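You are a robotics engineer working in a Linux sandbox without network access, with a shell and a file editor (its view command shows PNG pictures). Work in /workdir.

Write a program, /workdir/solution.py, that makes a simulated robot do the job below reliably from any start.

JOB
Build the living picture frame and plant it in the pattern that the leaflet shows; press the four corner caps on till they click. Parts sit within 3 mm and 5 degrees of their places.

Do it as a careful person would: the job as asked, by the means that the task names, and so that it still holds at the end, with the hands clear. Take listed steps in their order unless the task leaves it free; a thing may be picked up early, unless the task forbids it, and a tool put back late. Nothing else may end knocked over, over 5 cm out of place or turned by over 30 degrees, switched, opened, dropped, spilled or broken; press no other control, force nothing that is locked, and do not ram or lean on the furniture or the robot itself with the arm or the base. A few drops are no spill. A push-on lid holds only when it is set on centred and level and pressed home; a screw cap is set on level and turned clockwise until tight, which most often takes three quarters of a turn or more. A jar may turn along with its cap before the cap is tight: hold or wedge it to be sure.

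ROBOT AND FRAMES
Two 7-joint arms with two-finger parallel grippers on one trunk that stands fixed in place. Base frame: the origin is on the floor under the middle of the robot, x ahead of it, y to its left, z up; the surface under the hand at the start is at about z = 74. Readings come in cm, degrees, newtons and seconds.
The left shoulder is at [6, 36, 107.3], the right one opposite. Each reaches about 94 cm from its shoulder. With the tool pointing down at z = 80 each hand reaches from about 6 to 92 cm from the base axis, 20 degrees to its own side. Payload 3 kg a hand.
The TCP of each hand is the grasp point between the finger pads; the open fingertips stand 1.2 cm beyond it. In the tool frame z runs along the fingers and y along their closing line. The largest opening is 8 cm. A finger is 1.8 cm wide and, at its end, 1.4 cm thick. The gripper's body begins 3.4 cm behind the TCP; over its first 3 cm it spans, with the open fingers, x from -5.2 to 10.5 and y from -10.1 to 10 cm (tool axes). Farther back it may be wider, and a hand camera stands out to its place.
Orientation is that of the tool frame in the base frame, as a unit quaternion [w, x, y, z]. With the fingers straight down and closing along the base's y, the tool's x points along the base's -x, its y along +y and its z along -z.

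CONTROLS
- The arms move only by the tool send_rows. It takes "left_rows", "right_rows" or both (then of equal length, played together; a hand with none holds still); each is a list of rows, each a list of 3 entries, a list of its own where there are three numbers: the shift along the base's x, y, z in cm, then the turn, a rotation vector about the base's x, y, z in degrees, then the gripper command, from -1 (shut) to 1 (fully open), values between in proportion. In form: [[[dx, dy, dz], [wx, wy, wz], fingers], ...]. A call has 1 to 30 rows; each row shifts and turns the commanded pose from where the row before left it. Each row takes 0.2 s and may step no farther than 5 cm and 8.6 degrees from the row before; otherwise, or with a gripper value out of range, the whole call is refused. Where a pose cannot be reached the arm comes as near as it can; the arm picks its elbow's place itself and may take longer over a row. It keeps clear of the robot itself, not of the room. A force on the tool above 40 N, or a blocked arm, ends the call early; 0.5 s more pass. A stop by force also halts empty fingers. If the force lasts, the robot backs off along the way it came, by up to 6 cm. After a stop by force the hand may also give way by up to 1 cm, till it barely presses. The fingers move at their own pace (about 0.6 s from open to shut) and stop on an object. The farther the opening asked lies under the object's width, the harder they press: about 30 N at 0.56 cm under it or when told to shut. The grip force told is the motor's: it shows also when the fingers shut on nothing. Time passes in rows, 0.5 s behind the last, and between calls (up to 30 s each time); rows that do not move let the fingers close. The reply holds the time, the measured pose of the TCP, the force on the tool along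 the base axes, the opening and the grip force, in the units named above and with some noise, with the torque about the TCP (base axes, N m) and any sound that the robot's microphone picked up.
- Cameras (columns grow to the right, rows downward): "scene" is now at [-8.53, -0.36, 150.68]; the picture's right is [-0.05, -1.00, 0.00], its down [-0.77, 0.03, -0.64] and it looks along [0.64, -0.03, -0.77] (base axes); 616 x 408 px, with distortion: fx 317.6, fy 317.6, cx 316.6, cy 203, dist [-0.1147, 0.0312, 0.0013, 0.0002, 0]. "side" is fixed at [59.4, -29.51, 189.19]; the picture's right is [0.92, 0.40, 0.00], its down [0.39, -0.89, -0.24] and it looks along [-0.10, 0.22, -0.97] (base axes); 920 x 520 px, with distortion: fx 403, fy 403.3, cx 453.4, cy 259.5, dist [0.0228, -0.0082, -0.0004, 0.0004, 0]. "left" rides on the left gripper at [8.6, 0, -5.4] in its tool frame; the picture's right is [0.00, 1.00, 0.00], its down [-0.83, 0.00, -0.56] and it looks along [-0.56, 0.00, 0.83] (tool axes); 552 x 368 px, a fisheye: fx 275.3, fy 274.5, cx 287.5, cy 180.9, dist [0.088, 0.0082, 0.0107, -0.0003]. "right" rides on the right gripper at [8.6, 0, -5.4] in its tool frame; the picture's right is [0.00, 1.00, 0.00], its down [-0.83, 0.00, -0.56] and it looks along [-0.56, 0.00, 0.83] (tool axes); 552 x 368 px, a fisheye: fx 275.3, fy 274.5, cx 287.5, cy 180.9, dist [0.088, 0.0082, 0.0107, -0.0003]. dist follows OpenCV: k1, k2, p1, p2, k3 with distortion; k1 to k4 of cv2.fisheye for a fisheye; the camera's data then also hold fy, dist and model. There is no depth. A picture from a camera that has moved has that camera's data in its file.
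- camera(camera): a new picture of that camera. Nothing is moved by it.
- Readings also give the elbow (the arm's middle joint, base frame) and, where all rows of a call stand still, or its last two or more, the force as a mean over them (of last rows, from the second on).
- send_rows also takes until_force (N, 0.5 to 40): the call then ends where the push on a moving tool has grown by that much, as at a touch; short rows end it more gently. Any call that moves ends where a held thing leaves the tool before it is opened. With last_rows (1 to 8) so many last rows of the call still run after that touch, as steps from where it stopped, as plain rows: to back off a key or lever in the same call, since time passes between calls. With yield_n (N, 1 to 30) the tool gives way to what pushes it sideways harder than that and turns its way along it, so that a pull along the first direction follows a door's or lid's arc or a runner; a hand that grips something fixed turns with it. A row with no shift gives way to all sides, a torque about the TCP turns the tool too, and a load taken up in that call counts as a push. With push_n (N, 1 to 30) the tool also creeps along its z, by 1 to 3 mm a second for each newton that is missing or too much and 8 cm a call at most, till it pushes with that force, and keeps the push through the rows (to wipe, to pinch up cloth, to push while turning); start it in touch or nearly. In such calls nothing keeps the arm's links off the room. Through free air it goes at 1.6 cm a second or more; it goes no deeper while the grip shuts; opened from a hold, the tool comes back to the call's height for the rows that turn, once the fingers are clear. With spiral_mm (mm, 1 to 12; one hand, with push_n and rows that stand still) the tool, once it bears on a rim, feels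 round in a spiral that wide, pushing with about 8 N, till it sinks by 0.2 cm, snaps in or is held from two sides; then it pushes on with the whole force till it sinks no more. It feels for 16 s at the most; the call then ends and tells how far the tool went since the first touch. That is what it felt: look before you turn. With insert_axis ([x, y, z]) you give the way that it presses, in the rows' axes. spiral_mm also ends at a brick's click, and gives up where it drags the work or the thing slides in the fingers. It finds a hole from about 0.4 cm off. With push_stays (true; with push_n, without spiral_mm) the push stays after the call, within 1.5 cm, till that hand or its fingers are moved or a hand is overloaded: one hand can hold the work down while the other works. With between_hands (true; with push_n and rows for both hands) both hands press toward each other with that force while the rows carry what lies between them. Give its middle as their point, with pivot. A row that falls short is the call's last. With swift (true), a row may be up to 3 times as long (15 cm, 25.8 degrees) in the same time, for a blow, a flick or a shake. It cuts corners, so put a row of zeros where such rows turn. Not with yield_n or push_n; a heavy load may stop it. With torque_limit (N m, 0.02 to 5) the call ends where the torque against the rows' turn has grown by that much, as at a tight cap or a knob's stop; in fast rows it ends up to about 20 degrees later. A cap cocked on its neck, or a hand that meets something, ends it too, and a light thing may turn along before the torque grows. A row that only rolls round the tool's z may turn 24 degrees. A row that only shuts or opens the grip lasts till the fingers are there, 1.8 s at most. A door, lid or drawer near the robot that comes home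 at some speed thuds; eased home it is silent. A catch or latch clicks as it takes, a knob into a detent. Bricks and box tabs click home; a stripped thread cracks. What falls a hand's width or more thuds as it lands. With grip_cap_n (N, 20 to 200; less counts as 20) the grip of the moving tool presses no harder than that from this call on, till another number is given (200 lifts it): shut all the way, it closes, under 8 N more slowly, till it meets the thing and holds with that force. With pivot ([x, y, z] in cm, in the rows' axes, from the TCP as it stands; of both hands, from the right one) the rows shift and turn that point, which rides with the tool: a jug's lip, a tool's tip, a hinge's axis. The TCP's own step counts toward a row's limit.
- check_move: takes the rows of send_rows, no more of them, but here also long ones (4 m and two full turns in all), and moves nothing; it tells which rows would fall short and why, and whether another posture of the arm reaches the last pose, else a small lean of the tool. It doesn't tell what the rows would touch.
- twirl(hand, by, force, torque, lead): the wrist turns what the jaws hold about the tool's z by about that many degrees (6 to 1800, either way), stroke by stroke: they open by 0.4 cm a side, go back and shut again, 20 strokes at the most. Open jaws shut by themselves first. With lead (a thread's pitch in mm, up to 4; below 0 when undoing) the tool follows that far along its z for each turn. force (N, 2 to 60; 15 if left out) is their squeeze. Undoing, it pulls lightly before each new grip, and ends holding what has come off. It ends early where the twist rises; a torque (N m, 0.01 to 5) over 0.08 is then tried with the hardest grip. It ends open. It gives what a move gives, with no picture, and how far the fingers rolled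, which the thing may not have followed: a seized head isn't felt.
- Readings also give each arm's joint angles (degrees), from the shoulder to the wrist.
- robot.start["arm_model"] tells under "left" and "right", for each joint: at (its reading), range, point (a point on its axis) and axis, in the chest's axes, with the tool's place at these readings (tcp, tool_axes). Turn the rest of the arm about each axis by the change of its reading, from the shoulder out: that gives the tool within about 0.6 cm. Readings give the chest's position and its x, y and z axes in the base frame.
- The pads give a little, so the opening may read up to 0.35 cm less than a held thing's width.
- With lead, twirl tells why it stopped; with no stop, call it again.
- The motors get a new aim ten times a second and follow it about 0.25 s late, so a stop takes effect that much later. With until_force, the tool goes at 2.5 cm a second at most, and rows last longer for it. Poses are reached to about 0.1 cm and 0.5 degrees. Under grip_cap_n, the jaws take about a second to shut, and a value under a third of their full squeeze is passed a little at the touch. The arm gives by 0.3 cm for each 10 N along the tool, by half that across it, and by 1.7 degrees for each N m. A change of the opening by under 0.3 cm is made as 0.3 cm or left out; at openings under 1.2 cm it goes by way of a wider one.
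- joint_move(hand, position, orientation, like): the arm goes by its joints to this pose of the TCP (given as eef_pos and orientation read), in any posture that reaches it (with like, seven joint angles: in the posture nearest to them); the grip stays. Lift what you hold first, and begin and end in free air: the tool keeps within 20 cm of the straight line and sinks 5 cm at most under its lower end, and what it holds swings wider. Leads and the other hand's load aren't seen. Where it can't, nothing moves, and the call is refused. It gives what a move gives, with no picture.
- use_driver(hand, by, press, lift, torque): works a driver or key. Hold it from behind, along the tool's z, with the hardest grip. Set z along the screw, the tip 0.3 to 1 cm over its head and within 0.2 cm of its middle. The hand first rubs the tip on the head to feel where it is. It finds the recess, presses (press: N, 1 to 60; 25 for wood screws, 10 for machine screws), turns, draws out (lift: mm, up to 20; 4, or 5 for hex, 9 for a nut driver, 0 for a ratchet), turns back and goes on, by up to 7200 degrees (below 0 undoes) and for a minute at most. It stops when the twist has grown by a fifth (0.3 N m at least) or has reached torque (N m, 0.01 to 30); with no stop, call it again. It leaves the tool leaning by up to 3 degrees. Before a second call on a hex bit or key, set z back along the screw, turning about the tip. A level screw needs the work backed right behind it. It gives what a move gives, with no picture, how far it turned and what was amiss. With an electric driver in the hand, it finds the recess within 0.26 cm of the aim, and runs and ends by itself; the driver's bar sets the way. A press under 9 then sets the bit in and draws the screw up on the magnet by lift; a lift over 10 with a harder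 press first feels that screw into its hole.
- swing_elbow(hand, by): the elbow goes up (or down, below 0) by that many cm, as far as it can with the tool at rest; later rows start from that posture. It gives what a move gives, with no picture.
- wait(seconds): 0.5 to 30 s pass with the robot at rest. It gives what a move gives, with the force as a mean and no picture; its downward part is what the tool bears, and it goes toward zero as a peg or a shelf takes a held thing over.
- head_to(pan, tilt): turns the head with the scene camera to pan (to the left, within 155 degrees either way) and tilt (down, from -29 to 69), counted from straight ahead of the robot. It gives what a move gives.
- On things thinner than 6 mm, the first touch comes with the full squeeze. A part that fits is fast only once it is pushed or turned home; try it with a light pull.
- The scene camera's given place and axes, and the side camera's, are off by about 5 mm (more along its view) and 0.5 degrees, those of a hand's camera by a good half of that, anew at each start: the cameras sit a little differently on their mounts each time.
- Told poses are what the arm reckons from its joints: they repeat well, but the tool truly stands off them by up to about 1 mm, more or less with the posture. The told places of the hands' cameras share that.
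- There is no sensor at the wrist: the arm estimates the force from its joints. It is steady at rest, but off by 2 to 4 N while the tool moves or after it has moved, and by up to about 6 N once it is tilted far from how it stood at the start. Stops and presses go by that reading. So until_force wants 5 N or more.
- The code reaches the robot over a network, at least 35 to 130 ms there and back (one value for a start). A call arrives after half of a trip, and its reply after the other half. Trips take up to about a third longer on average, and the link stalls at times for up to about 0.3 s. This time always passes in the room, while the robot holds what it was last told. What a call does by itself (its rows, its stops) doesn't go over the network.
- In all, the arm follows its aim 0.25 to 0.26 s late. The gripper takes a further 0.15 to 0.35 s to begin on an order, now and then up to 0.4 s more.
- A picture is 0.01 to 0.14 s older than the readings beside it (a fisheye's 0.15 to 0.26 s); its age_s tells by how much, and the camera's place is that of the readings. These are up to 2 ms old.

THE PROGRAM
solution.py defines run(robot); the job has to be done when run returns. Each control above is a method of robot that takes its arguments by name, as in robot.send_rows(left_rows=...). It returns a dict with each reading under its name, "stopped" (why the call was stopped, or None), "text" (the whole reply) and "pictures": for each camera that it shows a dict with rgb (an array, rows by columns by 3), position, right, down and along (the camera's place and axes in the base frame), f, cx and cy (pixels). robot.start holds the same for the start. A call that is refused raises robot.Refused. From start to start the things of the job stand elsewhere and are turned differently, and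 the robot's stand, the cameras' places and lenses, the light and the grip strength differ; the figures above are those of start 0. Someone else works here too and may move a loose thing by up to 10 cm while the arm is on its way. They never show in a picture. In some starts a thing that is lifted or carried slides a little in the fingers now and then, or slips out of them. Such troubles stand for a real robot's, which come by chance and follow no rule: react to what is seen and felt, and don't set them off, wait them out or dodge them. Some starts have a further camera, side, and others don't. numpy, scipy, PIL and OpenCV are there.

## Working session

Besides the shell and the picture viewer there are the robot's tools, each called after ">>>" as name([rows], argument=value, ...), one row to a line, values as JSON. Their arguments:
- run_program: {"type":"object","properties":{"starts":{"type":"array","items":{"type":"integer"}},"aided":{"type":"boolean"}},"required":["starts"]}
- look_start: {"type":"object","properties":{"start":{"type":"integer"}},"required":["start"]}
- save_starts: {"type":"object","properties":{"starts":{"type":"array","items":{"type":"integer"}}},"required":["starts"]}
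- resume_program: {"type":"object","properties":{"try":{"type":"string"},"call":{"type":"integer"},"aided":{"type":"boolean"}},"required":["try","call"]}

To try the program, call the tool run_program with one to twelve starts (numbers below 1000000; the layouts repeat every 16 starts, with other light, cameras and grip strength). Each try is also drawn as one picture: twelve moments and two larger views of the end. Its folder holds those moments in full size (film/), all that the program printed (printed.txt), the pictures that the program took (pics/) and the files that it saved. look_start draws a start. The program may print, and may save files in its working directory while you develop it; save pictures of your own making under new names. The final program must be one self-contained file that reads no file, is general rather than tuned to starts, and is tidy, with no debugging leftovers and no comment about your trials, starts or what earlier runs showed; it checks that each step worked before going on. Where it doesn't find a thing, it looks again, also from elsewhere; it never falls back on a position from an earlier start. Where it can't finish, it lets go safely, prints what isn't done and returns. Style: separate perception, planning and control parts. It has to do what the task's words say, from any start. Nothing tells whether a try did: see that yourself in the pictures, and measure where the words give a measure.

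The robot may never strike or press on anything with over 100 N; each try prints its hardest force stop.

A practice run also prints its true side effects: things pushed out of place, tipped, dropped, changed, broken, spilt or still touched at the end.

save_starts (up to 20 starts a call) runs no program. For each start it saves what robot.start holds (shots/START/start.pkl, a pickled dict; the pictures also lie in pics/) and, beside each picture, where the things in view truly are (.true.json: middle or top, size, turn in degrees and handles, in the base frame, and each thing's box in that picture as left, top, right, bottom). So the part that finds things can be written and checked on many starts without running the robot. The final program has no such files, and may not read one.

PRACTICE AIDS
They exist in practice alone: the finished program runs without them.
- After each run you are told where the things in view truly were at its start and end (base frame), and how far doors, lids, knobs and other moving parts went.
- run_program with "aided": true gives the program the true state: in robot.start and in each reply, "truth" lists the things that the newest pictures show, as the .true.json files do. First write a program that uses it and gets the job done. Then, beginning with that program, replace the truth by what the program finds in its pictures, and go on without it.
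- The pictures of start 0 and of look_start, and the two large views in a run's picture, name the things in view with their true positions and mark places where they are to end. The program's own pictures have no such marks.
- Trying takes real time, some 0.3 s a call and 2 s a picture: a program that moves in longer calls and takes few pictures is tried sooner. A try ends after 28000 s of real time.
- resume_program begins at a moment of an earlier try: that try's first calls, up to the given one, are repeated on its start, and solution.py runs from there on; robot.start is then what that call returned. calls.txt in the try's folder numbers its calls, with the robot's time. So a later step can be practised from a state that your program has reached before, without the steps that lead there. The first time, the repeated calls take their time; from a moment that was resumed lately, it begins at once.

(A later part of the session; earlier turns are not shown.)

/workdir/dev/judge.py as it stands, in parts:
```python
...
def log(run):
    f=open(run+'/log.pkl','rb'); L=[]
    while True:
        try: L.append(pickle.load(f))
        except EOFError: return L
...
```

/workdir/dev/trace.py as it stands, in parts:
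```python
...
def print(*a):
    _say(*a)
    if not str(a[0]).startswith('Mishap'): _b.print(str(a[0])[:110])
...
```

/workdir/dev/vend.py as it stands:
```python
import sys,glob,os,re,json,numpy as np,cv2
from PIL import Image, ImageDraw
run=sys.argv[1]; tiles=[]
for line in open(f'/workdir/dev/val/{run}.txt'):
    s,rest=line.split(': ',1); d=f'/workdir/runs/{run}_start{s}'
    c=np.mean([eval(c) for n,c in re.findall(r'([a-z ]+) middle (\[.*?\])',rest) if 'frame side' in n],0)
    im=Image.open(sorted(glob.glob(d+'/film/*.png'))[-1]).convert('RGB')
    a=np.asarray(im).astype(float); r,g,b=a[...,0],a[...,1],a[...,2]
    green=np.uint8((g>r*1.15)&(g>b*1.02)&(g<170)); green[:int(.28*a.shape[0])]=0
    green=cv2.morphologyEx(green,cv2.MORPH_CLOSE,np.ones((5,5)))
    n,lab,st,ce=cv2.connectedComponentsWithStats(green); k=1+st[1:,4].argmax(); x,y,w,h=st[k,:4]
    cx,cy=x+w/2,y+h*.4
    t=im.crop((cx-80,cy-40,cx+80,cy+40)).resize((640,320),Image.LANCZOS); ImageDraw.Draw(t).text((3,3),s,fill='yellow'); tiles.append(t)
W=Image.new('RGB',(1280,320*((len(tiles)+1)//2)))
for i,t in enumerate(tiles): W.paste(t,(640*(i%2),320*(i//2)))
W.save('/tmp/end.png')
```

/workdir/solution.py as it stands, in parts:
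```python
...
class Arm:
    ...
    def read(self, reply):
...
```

```bash
cd /workdir; cat > dev/val/054.txt <<'EOF'
208: long frame side middle [50.7, -4.6, 78.1], turned 90.0 degrees; short frame side middle [57.1, -16.8, 78.1], turned 180.0 degrees; long frame side middle [63.6, -4.6, 78.1], turned 90.0 degrees; short frame side middle [57.2, 7.7, 78.1], turned 0.0 degrees; long divider middle [57.1, -4.6, 77.6], turned -90.0 degrees; short divider middle [57.1, -4.6, 77.8], turned 0.0 degrees; short divider middle [57.2, 1.2, 77.8], turned 0.0 degrees; short divider middle [57.1, -10.4, 77.8], turned 0.0 degrees; purple echeveria plug middle [54.3, -13.3, 79.0], turned 90.0 degrees; blue echeveria plug middle [54.3, -7.6, 79.0], turned 0.0 degrees; golden sedum plug middle [54.3, -1.8, 79.1], turned 0.0 degrees; houseleek plug middle [60.0, -13.4, 79.0], turned -180.0 degrees; houseleek plug middle [54.3, 4.1, 79.0], turned 90.0 degrees; golden sedum plug middle [60.0, -7.5, 79.1], turned 179.0 degrees; blue echeveria plug middle [60.1, -1.7, 79.0], turned 90.0 degrees; purple echeveria plug middle [60.1, 4.0, 79.0], turned 0.0 degrees
209: long frame side middle [50.5, 5.5, 78.1], turned -90.0 degrees; short frame side middle [57.0, 17.7, 78.1], turned 0.0 degrees; long frame side middle [63.4, 5.4, 78.1], turned 90.0 degrees; short frame side middle [56.9, -6.8, 78.1], turned 0.0 degrees; long divider middle [57.0, 5.6, 77.6], turned -90.0 degrees; short divider middle [57.0, -0.2, 77.8], turned 0.0 degrees; short divider middle [57.0, 11.4, 77.8], turned 0.0 degrees; short divider middle [57.0, 5.5, 77.8], turned 0.0 degrees; purple echeveria plug middle [59.9, 14.3, 79.0], turned -90.0 degrees; blue echeveria plug middle [54.0, 2.6, 79.0], turned -91.0 degrees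; golden sedum plug middle [54.1, 8.5, 79.1], turned 90.0 degrees; houseleek plug middle [59.9, -3.2, 79.0], turned 180.0 degrees; houseleek plug middle [54.1, 14.2, 79.0], turned 179.0 degrees; golden sedum plug middle [59.8, 2.6, 79.1], turned 0.0 degrees; blue echeveria plug middle [59.9, 8.5, 79.0], turned -90.0 degrees; purple echeveria plug middle [54.1, -3.2, 79.0], turned 0.0 degrees
210: long frame side middle [55.8, 5.5, 78.1], turned 90.0 degrees; short frame side middle [62.3, -6.7, 78.1], turned 0.0 degrees; long frame side middle [68.7, 5.6, 78.1], turned 90.0 degrees; short frame side middle [62.3, 17.8, 78.1], turned 0.0 degrees; long divider middle [62.3, 5.5, 77.6], turned -90.0 degrees; short divider middle [62.3, -0.3, 77.8], turned 0.0 degrees; short divider middle [62.3, 11.3, 77.8], turned 0.0 degrees; short divider middle [62.3, 5.6, 77.8], turned 0.0 degrees; purple echeveria plug middle [59.5, -3.2, 79.0], turned 90.0 degrees; blue echeveria plug middle [65.2, 8.4, 79.0], turned 180.0 degrees; golden sedum plug middle [65.2, 2.6, 79.1], turned -90.0 degrees; houseleek plug middle [59.4, 14.2, 79.0], turned -180.0 degrees; houseleek plug middle [65.3, -3.1, 79.0], turned 180.0 degrees; golden sedum plug middle [59.4, 8.4, 79.1], turned 0.0 degrees; blue echeveria plug middle [59.5, 2.6, 79.0], turned -90.0 degrees; purple echeveria plug middle [65.2, 14.2, 79.0], turned -90.0 degrees
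211: long frame side middle [50.7, 0.6, 78.1], turned 90.0 degrees; short frame side middle [57.1, 12.9, 78.1], turned -180.0 degrees; long frame side middle [63.5, 0.6, 78.1], turned 90.0 degrees; short frame side middle [57.1, -11.7, 78.1], turned 0.0 degrees; long divider middle [57.1, 0.6, 77.6], turned -90.0 degrees; short divider middle [57.1, 0.6, 77.8], turned 0.0 degrees; short divider middle [57.1, 6.4, 77.8], turned 0.0 degrees; short divider middle [57.1, -5.2, 77.8], turned 0.0 degrees; purple echeveria plug middle [60.0, 9.3, 79.0], turned 180.0 degrees; blue echeveria plug middle [59.9, 3.5, 79.0], turned -180.0 degrees; golden sedum plug middle [54.3, 3.6, 79.1], turned 0.0 degrees; houseleek plug middle [54.3, 9.2, 79.0], turned 0.0 degrees; houseleek plug middle [60.0, -8.1, 79.0], turned 90.0 degrees; golden sedum plug middle [60.0, -2.3, 79.1], turned 180.0 degrees; blue echeveria plug middle [54.2, -2.3, 79.0], turned 180.0 degrees; purple echeveria plug middle [54.2, -8.1, 79.0], turned -180.0 degrees
212: long frame side middle [50.7, 5.5, 78.1], turned 90.0 degrees; short frame side middle [57.2, -6.8, 78.1], turned 0.0 degrees; long frame side middle [63.6, 5.4, 78.1], turned 90.0 degrees; short frame side middle [57.1, 17.7, 78.1], turned 0.0 degrees; long divider middle [57.2, 5.5, 77.6], turned -90.0 degrees; short divider middle [57.2, -0.2, 77.8], turned 0.0 degrees; short divider middle [57.2, 11.3, 77.8], turned 0.0 degrees; short divider middle [57.2, 5.5, 77.8], turned 0.0 degrees; purple echeveria plug middle [54.4, -3.2, 79.0], turned 90.0 degrees; blue echeveria plug middle [60.1, 8.4, 79.0], turned 90.0 degrees; golden sedum plug middle [60.1, 2.6, 79.1], turned -180.0 degrees; houseleek plug middle [54.3, 14.2, 79.0], turned -90.0 degrees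; houseleek plug middle [60.1, -3.2, 79.0], turned -180.0 degrees; golden sedum plug middle [54.4, 8.4, 79.1], turned 90.0 degrees; blue echeveria plug middle [54.3, 2.6, 79.0], turned -180.0 degrees; purple echeveria plug middle [60.1, 14.2, 79.0], turned 90.0 degrees
213: long frame side middle [55.4, 5.5, 78.1], turned 92.0 degrees; short frame side middle [61.5, 18.0, 78.1], turned 2.0 degrees; long frame side middle [68.3, 6.0, 78.1], turned 92.0 degrees; short frame side middle [62.1, -6.5, 78.1], turned 2.0 degrees; long divider middle [61.9, 5.8, 77.6], turned -88.0 degrees; short divider middle [61.7, 11.6, 77.8], turned 1.0 degrees; short divider middle [62.0, 0.0, 77.8], turned 2.0 degrees; short divider middle [61.8, 5.8, 77.8], turned 2.0 degrees; purple echeveria plug middle [59.3, -3.0, 79.0], turned -88.0 degrees; blue echeveria plug middle [64.6, 8.8, 79.0], turned 2.0 degrees; golden sedum plug middle [58.9, 8.6, 79.1], turned -89.0 degrees; houseleek plug middle [65.0, -2.9, 79.0], turned -89.0 degrees; houseleek plug middle [58.7, 14.4, 79.0], turned -178.0 degrees; golden sedum plug middle [64.8, 2.9, 79.1], turned -88.0 degrees; blue echeveria plug middle [59.1, 2.7, 79.0], turned -178.0 degrees; purple echeveria plug middle [64.6, 14.6, 79.0], turned -88.0 degrees
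214: long frame side middle [60.7, 5.5, 78.1], turned 90.0 degrees; short frame side middle [67.2, 17.7, 78.1], turned 0.0 degrees; long frame side middle [73.6, 5.5, 78.1], turned 90.0 degrees; short frame side middle [67.2, -6.8, 78.1], turned 0.0 degrees; long divider middle [67.2, 5.5, 77.6], turned -90.0 degrees; short divider middle [67.2, -0.3, 77.8], turned 0.0 degrees; short divider middle [67.2, 5.5, 77.8], turned 0.0 degrees; short divider middle [67.2, 11.3, 77.8], turned 0.0 degrees; purple echeveria plug middle [64.3, -3.3, 79.0], turned 90.0 degrees; blue echeveria plug middle [70.1, 8.3, 79.0], turned 180.0 degrees; golden sedum plug middle [70.0, 2.5, 79.1], turned 179.0 degrees; houseleek plug middle [64.3, 14.2, 79.0], turned -90.0 degrees; houseleek plug middle [70.0, -3.3, 79.0], turned 89.0 degrees; golden sedum plug middle [64.4, 8.4, 79.1], turned 0.0 degrees; blue echeveria plug middle [64.3, 2.6, 79.0], turned 0.0 degrees; purple echeveria plug middle [70.1, 14.2, 79.0], turned 90.0 degrees
215: long frame side middle [60.8, -9.6, 78.1], turned 90.0 degrees; short frame side middle [67.3, 2.7, 78.1], turned 0.0 degrees; long frame side middle [73.7, -9.6, 78.1], turned 90.0 degrees; short frame side middle [67.3, -21.8, 78.1], turned 0.0 degrees; long divider middle [67.3, -9.5, 77.6], turned -90.0 degrees; short divider middle [67.3, -9.5, 77.8], turned 0.0 degrees; short divider middle [67.3, -3.7, 77.8], turned 0.0 degrees; short divider middle [67.2, -15.3, 77.8], turned 0.0 degrees; purple echeveria plug middle [70.2, -0.9, 79.0], turned 0.0 degrees; blue echeveria plug middle [64.4, -12.4, 79.0], turned -180.0 degrees; golden sedum plug middle [64.4, -6.6, 79.1], turned 1.0 degrees; houseleek plug middle [64.4, -0.8, 79.0], turned 180.0 degrees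; houseleek plug middle [70.2, -18.1, 79.0], turned 0.0 degrees; golden sedum plug middle [70.2, -12.4, 79.1], turned 180.0 degrees; blue echeveria plug middle [70.2, -6.6, 79.0], turned 90.0 degrees; purple echeveria plug middle [64.4, -18.2, 79.0], turned 1.0 degrees
EOF
python3 dev/vjudge.py 054
sed -i 's/green=np.uint8((g>r\*1.15)&(g>b\*1.02)&(g<170))/green=np.uint8((g>r*1.1)\&(g>b*0.95)\&(g<170))/; s/cx-80,cy-40,cx+80,cy+40/cx-110,cy-55,cx+110,cy+55/' dev/vend.py; python3 dev/vend.py 054
cat runs/05[34]_*/printed.txt | sed 's/the [a-z]* plug at .* of the board/a plug/' | sort | uniq -c; grep -l slipped runs/05[34]_*/printed.txt; md5sum solution.py runs/054_start215/solution.py
```

```text
208 16 long frame 0.07 0.00 0|short frame 0.07 0.00 0|long div 0.05 0.00 0|short div 0.05 0.00 0|plug 0.16 0.07 1 purp blue gold hous hous gold blue purp
209 16 long frame 0.07 0.00 0|short frame 0.08 0.00 0|long div 0.12 0.00 0|short div 0.13 0.00 0|plug 0.13 0.07 1 purp blue gold hous hous gold blue purp
210 16 long frame 0.09 0.00 0|short frame 0.06 0.00 0|long div 0.05 0.00 0|short div 0.06 0.00 0|plug 0.12 0.07 0 purp blue gold hous hous gold blue purp
211 16 long frame 0.00 0.00 0|short frame 0.10 0.00 0|long div 0.00 0.00 0|short div 0.00 0.00 0|plug 0.14 0.07 0 purp blue gold hous hous gold blue purp
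212 16 long frame 0.09 0.00 0|short frame 0.07 0.00 0|long div 0.04 0.00 0|short div 0.13 0.00 0|plug 0.14 0.07 0 purp blue gold hous hous gold blue purp
213 16 long frame 0.10 0.00 0|short frame 0.09 0.00 0|long div 0.07 0.00 0|short div 0.06 0.00 1|plug 0.13 0.07 1 purp blue gold hous hous gold blue purp
214 16 long frame 0.09 0.00 0|short frame 0.07 0.00 0|long div 0.04 0.00 0|short div 0.04 0.00 0|plug 0.12 0.07 1 purp blue gold hous hous gold blue purp
215 16 long frame 0.10 0.00 0|short frame 0.07 0.00 0|long div 0.05 0.00 0|short div 0.08 0.00 0|plug 0.15 0.07 1 purp blue gold hous hous gold blue purp
      1 Mishap: a plug does not sit in its place.
     14 Mishap: a plug may hang askew and has to be taken anew.
      2 Mishap: the cap is no longer where it was.
      1 Mishap: the cap lies otherwise than planned for.
      1 Mishap: the cap slipped out of the fingers.
      2 Mishap: the fingers did not close on the plug.
      6 Mishap: the plug slipped out of the fingers.
      1 Mishap: the short divider slipped out of the fingers.
      1 Mishap: the short side is no longer where it was.
      1 Mishap: the short side slipped out of the fingers.
     16 The frame is built and planted.
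runs/053_start203/printed.txt
runs/053_start205/printed.txt
runs/054_start213/printed.txt
runs/054_start215/printed.txt
c8b51540d603c791f37201e1c5f5300b  solution.py
c8b51540d603c791f37201e1c5f5300b  runs/054_start215/solution.py
```

View /tmp/end.png

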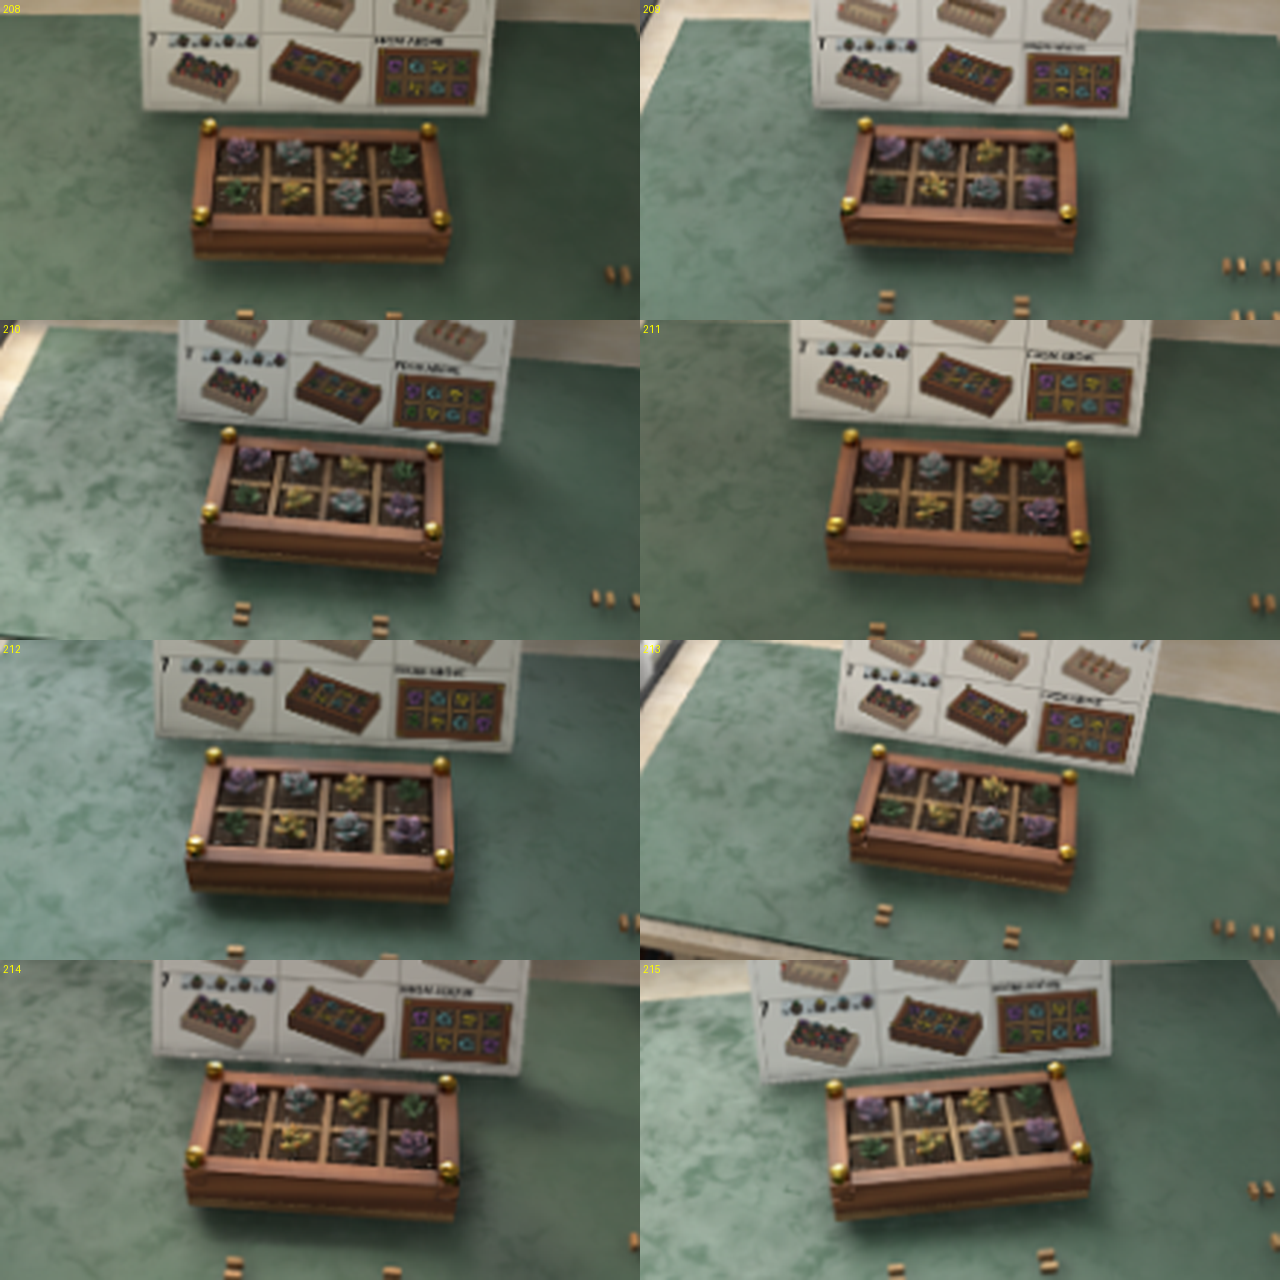

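View /tmp/caps.png

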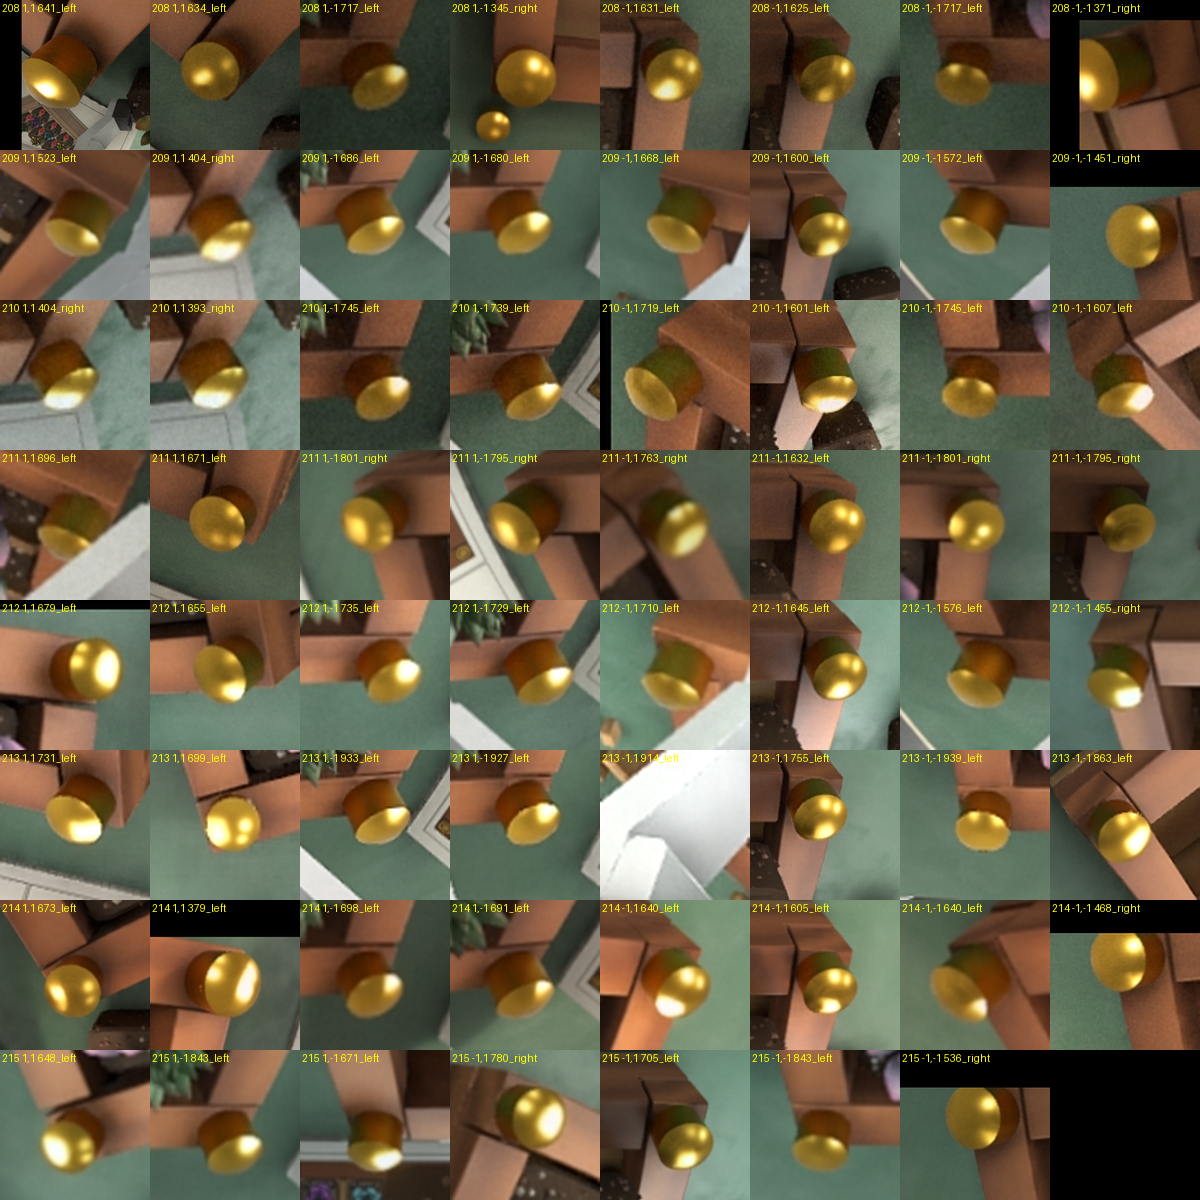

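```bash
cd /workdir; python3 - <<'EOF'
import sys,glob; sys.path.insert(0,'dev')
from judge import log
for run in sorted(glob.glob('runs/04[678]_*')+glob.glob('runs/050_*')):
    L=log(run)
    heard=[l for e in L for l in (e[2].get('text','') if isinstance(e[2],dict) else '').splitlines() if 'heard' in l]
    print(run[5:],sum('snap' in h for h in heard),end=' | ')
print(); print(set(h for h in heard))
EOF
grep -v "send_rows\|wait\|camera" runs/054_start215/calls.txt | head; sed -n 215,275p runs/054_start208/calls.txt | tr '\n' ';'
```

```text
046_start305 4 | 046_start306 4 | 046_start309 4 | 046_start311 4 | 046_start314 4 | 046_start323 4 | 046_start329 4 | 046_start350 4 | 047_start320 4 | 047_start324 4 | 047_start326 4 | 047_start328 4 | 047_start331 4 | 047_start333 4 | 047_start335 4 | 047_start345 4 | 048_start352 4 | 048_start355 0 | 048_start357 4 | 048_start359 4 | 048_start361 4 | 048_start362 4 | 048_start366 4 | 048_start367 4 | 050_start353 4 | 050_start354 0 | 050_start356 4 | 050_start358 4 | 050_start360 4 | 050_start363 4 | 050_start364 4 | 050_start365 4 | 
{'heard: snap'}
226 373.8 s swing_elbow
247 405.9 s swing_elbow
248 406.8 s swing_elbow
312 508.3 s swing_elbow
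364 585.5 s swing_elbow
376 606.1 s swing_elbow
377 607.1 s swing_elbow
388 623.7 s swing_elbow
392 628.9 s swing_elbow
489 779.0 s swing_elbow
215 336.0 s send_rows;216 337.2 s send_rows;217 339.1 s send_rows;218 340.2 s wait;219 340.4 s camera;220 341.4 s send_rows;221 344.6 s send_rows;222 345.4 s send_rows;223 346.6 s send_rows;224 347.8 s wait;225 349.6 s send_rows;226 350.8 s wait;227 350.9 s camera;228 357.0 s send_rows;229 358.2 s wait;230 358.3 s camera;231 359.6 s send_rows;232 362.6 s send_rows;233 364.0 s send_rows;234 365.4 s send_rows;235 366.6 s wait;236 368.2 s send_rows;237 370.0 s send_rows;238 373.4 s send_rows;239 374.6 s wait;240 374.8 s camera;241 376.8 s send_rows;242 378.1 s send_rows;243 379.1 s send_rows;244 380.3 s send_rows;245 382.3 s send_rows;246 383.1 s send_rows;247 383.9 s send_rows;248 384.7 s send_rows;249 385.5 s send_rows;250 386.3 s send_rows;251 387.5 s send_rows;252 388.7 s wait;253 390.5 s send_rows;254 398.4 s send_rows;255 399.6 s wait;256 399.7 s camera;257 400.7 s send_rows;258 403.7 s send_rows;259 405.1 s send_rows;260 406.7 s send_rows;261 407.9 s wait;262 409.5 s send_rows;263 411.3 s send_rows;264 414.4 s send_rows;265 415.6 s wait;266 415.7 s camera;267 417.7 s send_rows;268 418.7 s send_rows;269 419.9 s send_rows;270 420.9 s send_rows;271 423.1 s send_rows;272 423.9 s send_rows;273 424.7 s send_rows;274 425.5 s send_rows;275 426.3 s send_rows;
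```

```bash
cd /workdir; python3 - <<'EOF'
import glob,re
# put_in skips its check picture only for a cap whose click was heard
for run in sorted(glob.glob('runs/05[34]_*')):
    s=''.join({'send_rows':'s','wait':'w','camera':'c'}.get(l.split()[-1],'e') for l in open(run+'/calls.txt'))
    ends=re.findall(r'c(s{7,})w+s(?=(w+c|[se]))',s)
    print(run[5:],'let go without a check picture:',sum(e[1][-1]!='c' for e in ends),'with:',sum(e[1][-1]=='c' for e in ends))
EOF
```

```text
053_start200 let go without a check picture: 4 with: 4
053_start201 let go without a check picture: 4 with: 4
053_start202 let go without a check picture: 3 with: 4
053_start203 let go without a check picture: 4 with: 4
053_start204 let go without a check picture: 4 with: 4
053_start205 let go without a check picture: 4 with: 4
053_start206 let go without a check picture: 3 with: 4
053_start207 let go without a check picture: 3 with: 4
054_start208 let go without a check picture: 4 with: 4
054_start209 let go without a check picture: 4 with: 4
054_start210 let go without a check picture: 4 with: 4
054_start211 let go without a check picture: 3 with: 4
054_start212 let go without a check picture: 4 with: 4
054_start213 let go without a check picture: 4 with: 4
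054_start214 let go without a check picture: 4 with: 4
054_start215 let go without a check picture: 3 with: 4
```

```bash
cd /workdir; python3 - <<'EOF'
import glob,re
for run in sorted(glob.glob('runs/05[34]_*')):
    s=''.join({'send_rows':'s','wait':'w','camera':'c'}.get(l.split()[-1],'e') for l in open(run+'/calls.txt'))
    out=[]
    for m in re.finditer(r'c(s{6,})w+s(?=(w+c|[se]))',s):
        out.append(f"{len(m[1])}{'look' if m[2][-1]=='c' else 'CLICK'}")
    print(run[9:],sum('CLICK' in o for o in out),' '.join(out[:10]))
EOF
```

```text
start200 4 11CLICK 11CLICK 11CLICK 10CLICK 7look 7look 7look 7look
start201 4 11CLICK 10CLICK 10CLICK 10CLICK 7look 7look 7look 7look
start202 4 10CLICK 10CLICK 6CLICK 9CLICK 7look 7look 7look 7look
start203 4 11CLICK 10CLICK 10CLICK 10CLICK 7look 7look 7look 7look
start204 4 11CLICK 10CLICK 11CLICK 10CLICK 7look 7look 7look 7look
start205 4 11CLICK 10CLICK 10CLICK 9CLICK 7look 7look 7look 7look
start206 4 11CLICK 11CLICK 6CLICK 10CLICK 7look 7look 7look 7look
start207 4 10CLICK 10CLICK 10CLICK 6CLICK 7look 7look 7look 7look
start208 4 11CLICK 10CLICK 10CLICK 10CLICK 7look 7look 7look 7look
start209 4 11CLICK 10CLICK 11CLICK 10CLICK 7look 7look 7look 7look
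start210 4 10CLICK 11CLICK 11CLICK 10CLICK 7look 7look 7look 7look
start211 4 11CLICK 10CLICK 10CLICK 6CLICK 7look 7look 7look 7look
start212 4 11CLICK 10CLICK 11CLICK 10CLICK 7look 7look 7look 7look
start213 4 10CLICK 10CLICK 11CLICK 9CLICK 7look 7look 7look 7look
start214 4 11CLICK 11CLICK 11CLICK 10CLICK 7look 7look 7look 7look
start215 4 10CLICK 11CLICK 10CLICK 6CLICK 7look 7look 7look 7look
```

```bash
cd /workdir; md5sum solution.py runs/053_start200/solution.py runs/054_start215/solution.py; grep -n "^import\|^from" solution.py; grep -niE "todo|debug|trial|layout|earlier run|imwrite|\.save\(|np\.load|open\(|\"truth\"" solution.py; grep -n "^# [A-Z]" solution.py | head -30; python3 -c "import ast;ast.parse(open('solution.py').read());print('ok')"
```

```text
c8b51540d603c791f37201e1c5f5300b  solution.py
c8b51540d603c791f37201e1c5f5300b  runs/053_start200/solution.py
c8b51540d603c791f37201e1c5f5300b  runs/054_start215/solution.py
7:import itertools
8:from collections import Counter
9:from contextlib import suppress
10:from dataclasses import dataclass, field, replace
11:from functools import cache, cached_property
13:import cv2
14:import numpy as np
15:from scipy.ndimage import uniform_filter
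16:from scipy.optimize import linear_sum_assignment
17:from scipy.spatial.transform import Rotation
1013:            trials = pose @ small_motion(steps)
1014:            rating = self.rate(evidence, kind, trials)
1015:            pose = trials[rating.argmax()]
20:# Geometry
189:# The kit, the workplace and the hand
351:# The board's frame lies in the middle of its top, with x towards the leaflet and y to the left.
361:# The hand in the tool's frame.
384:# Perception: pictures
388:# A colour is the log of red over green, of blue over green, and of green, each less that of the mat.
389:# Per material: its mean, and its spread towards grey, round grey and in brightness.
540:# Perception: fitting a model to the edges in pictures
710:# Perception: the workplace
863:# Perception: finding the parts
1141:# Perception: keeping track of the parts
1430:# Planning
1442:# Ways to come at a part: the hand's skew, the room between the part and the open fingers, and what speaks against it.
1445:# The tilts from which a cap or a plug that is let go topples the right way, and what speaks against each.
2029:# Control: one arm
2205:# Control: what the two hands can do
2209:# The last steps down to a slot: their heights, and the share of the arm's error that each takes out.
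2553:# The job
2557:# Where each hand looks on its own side of the board: x, y outwards, the yaw outwards and the pitch.
ok
```

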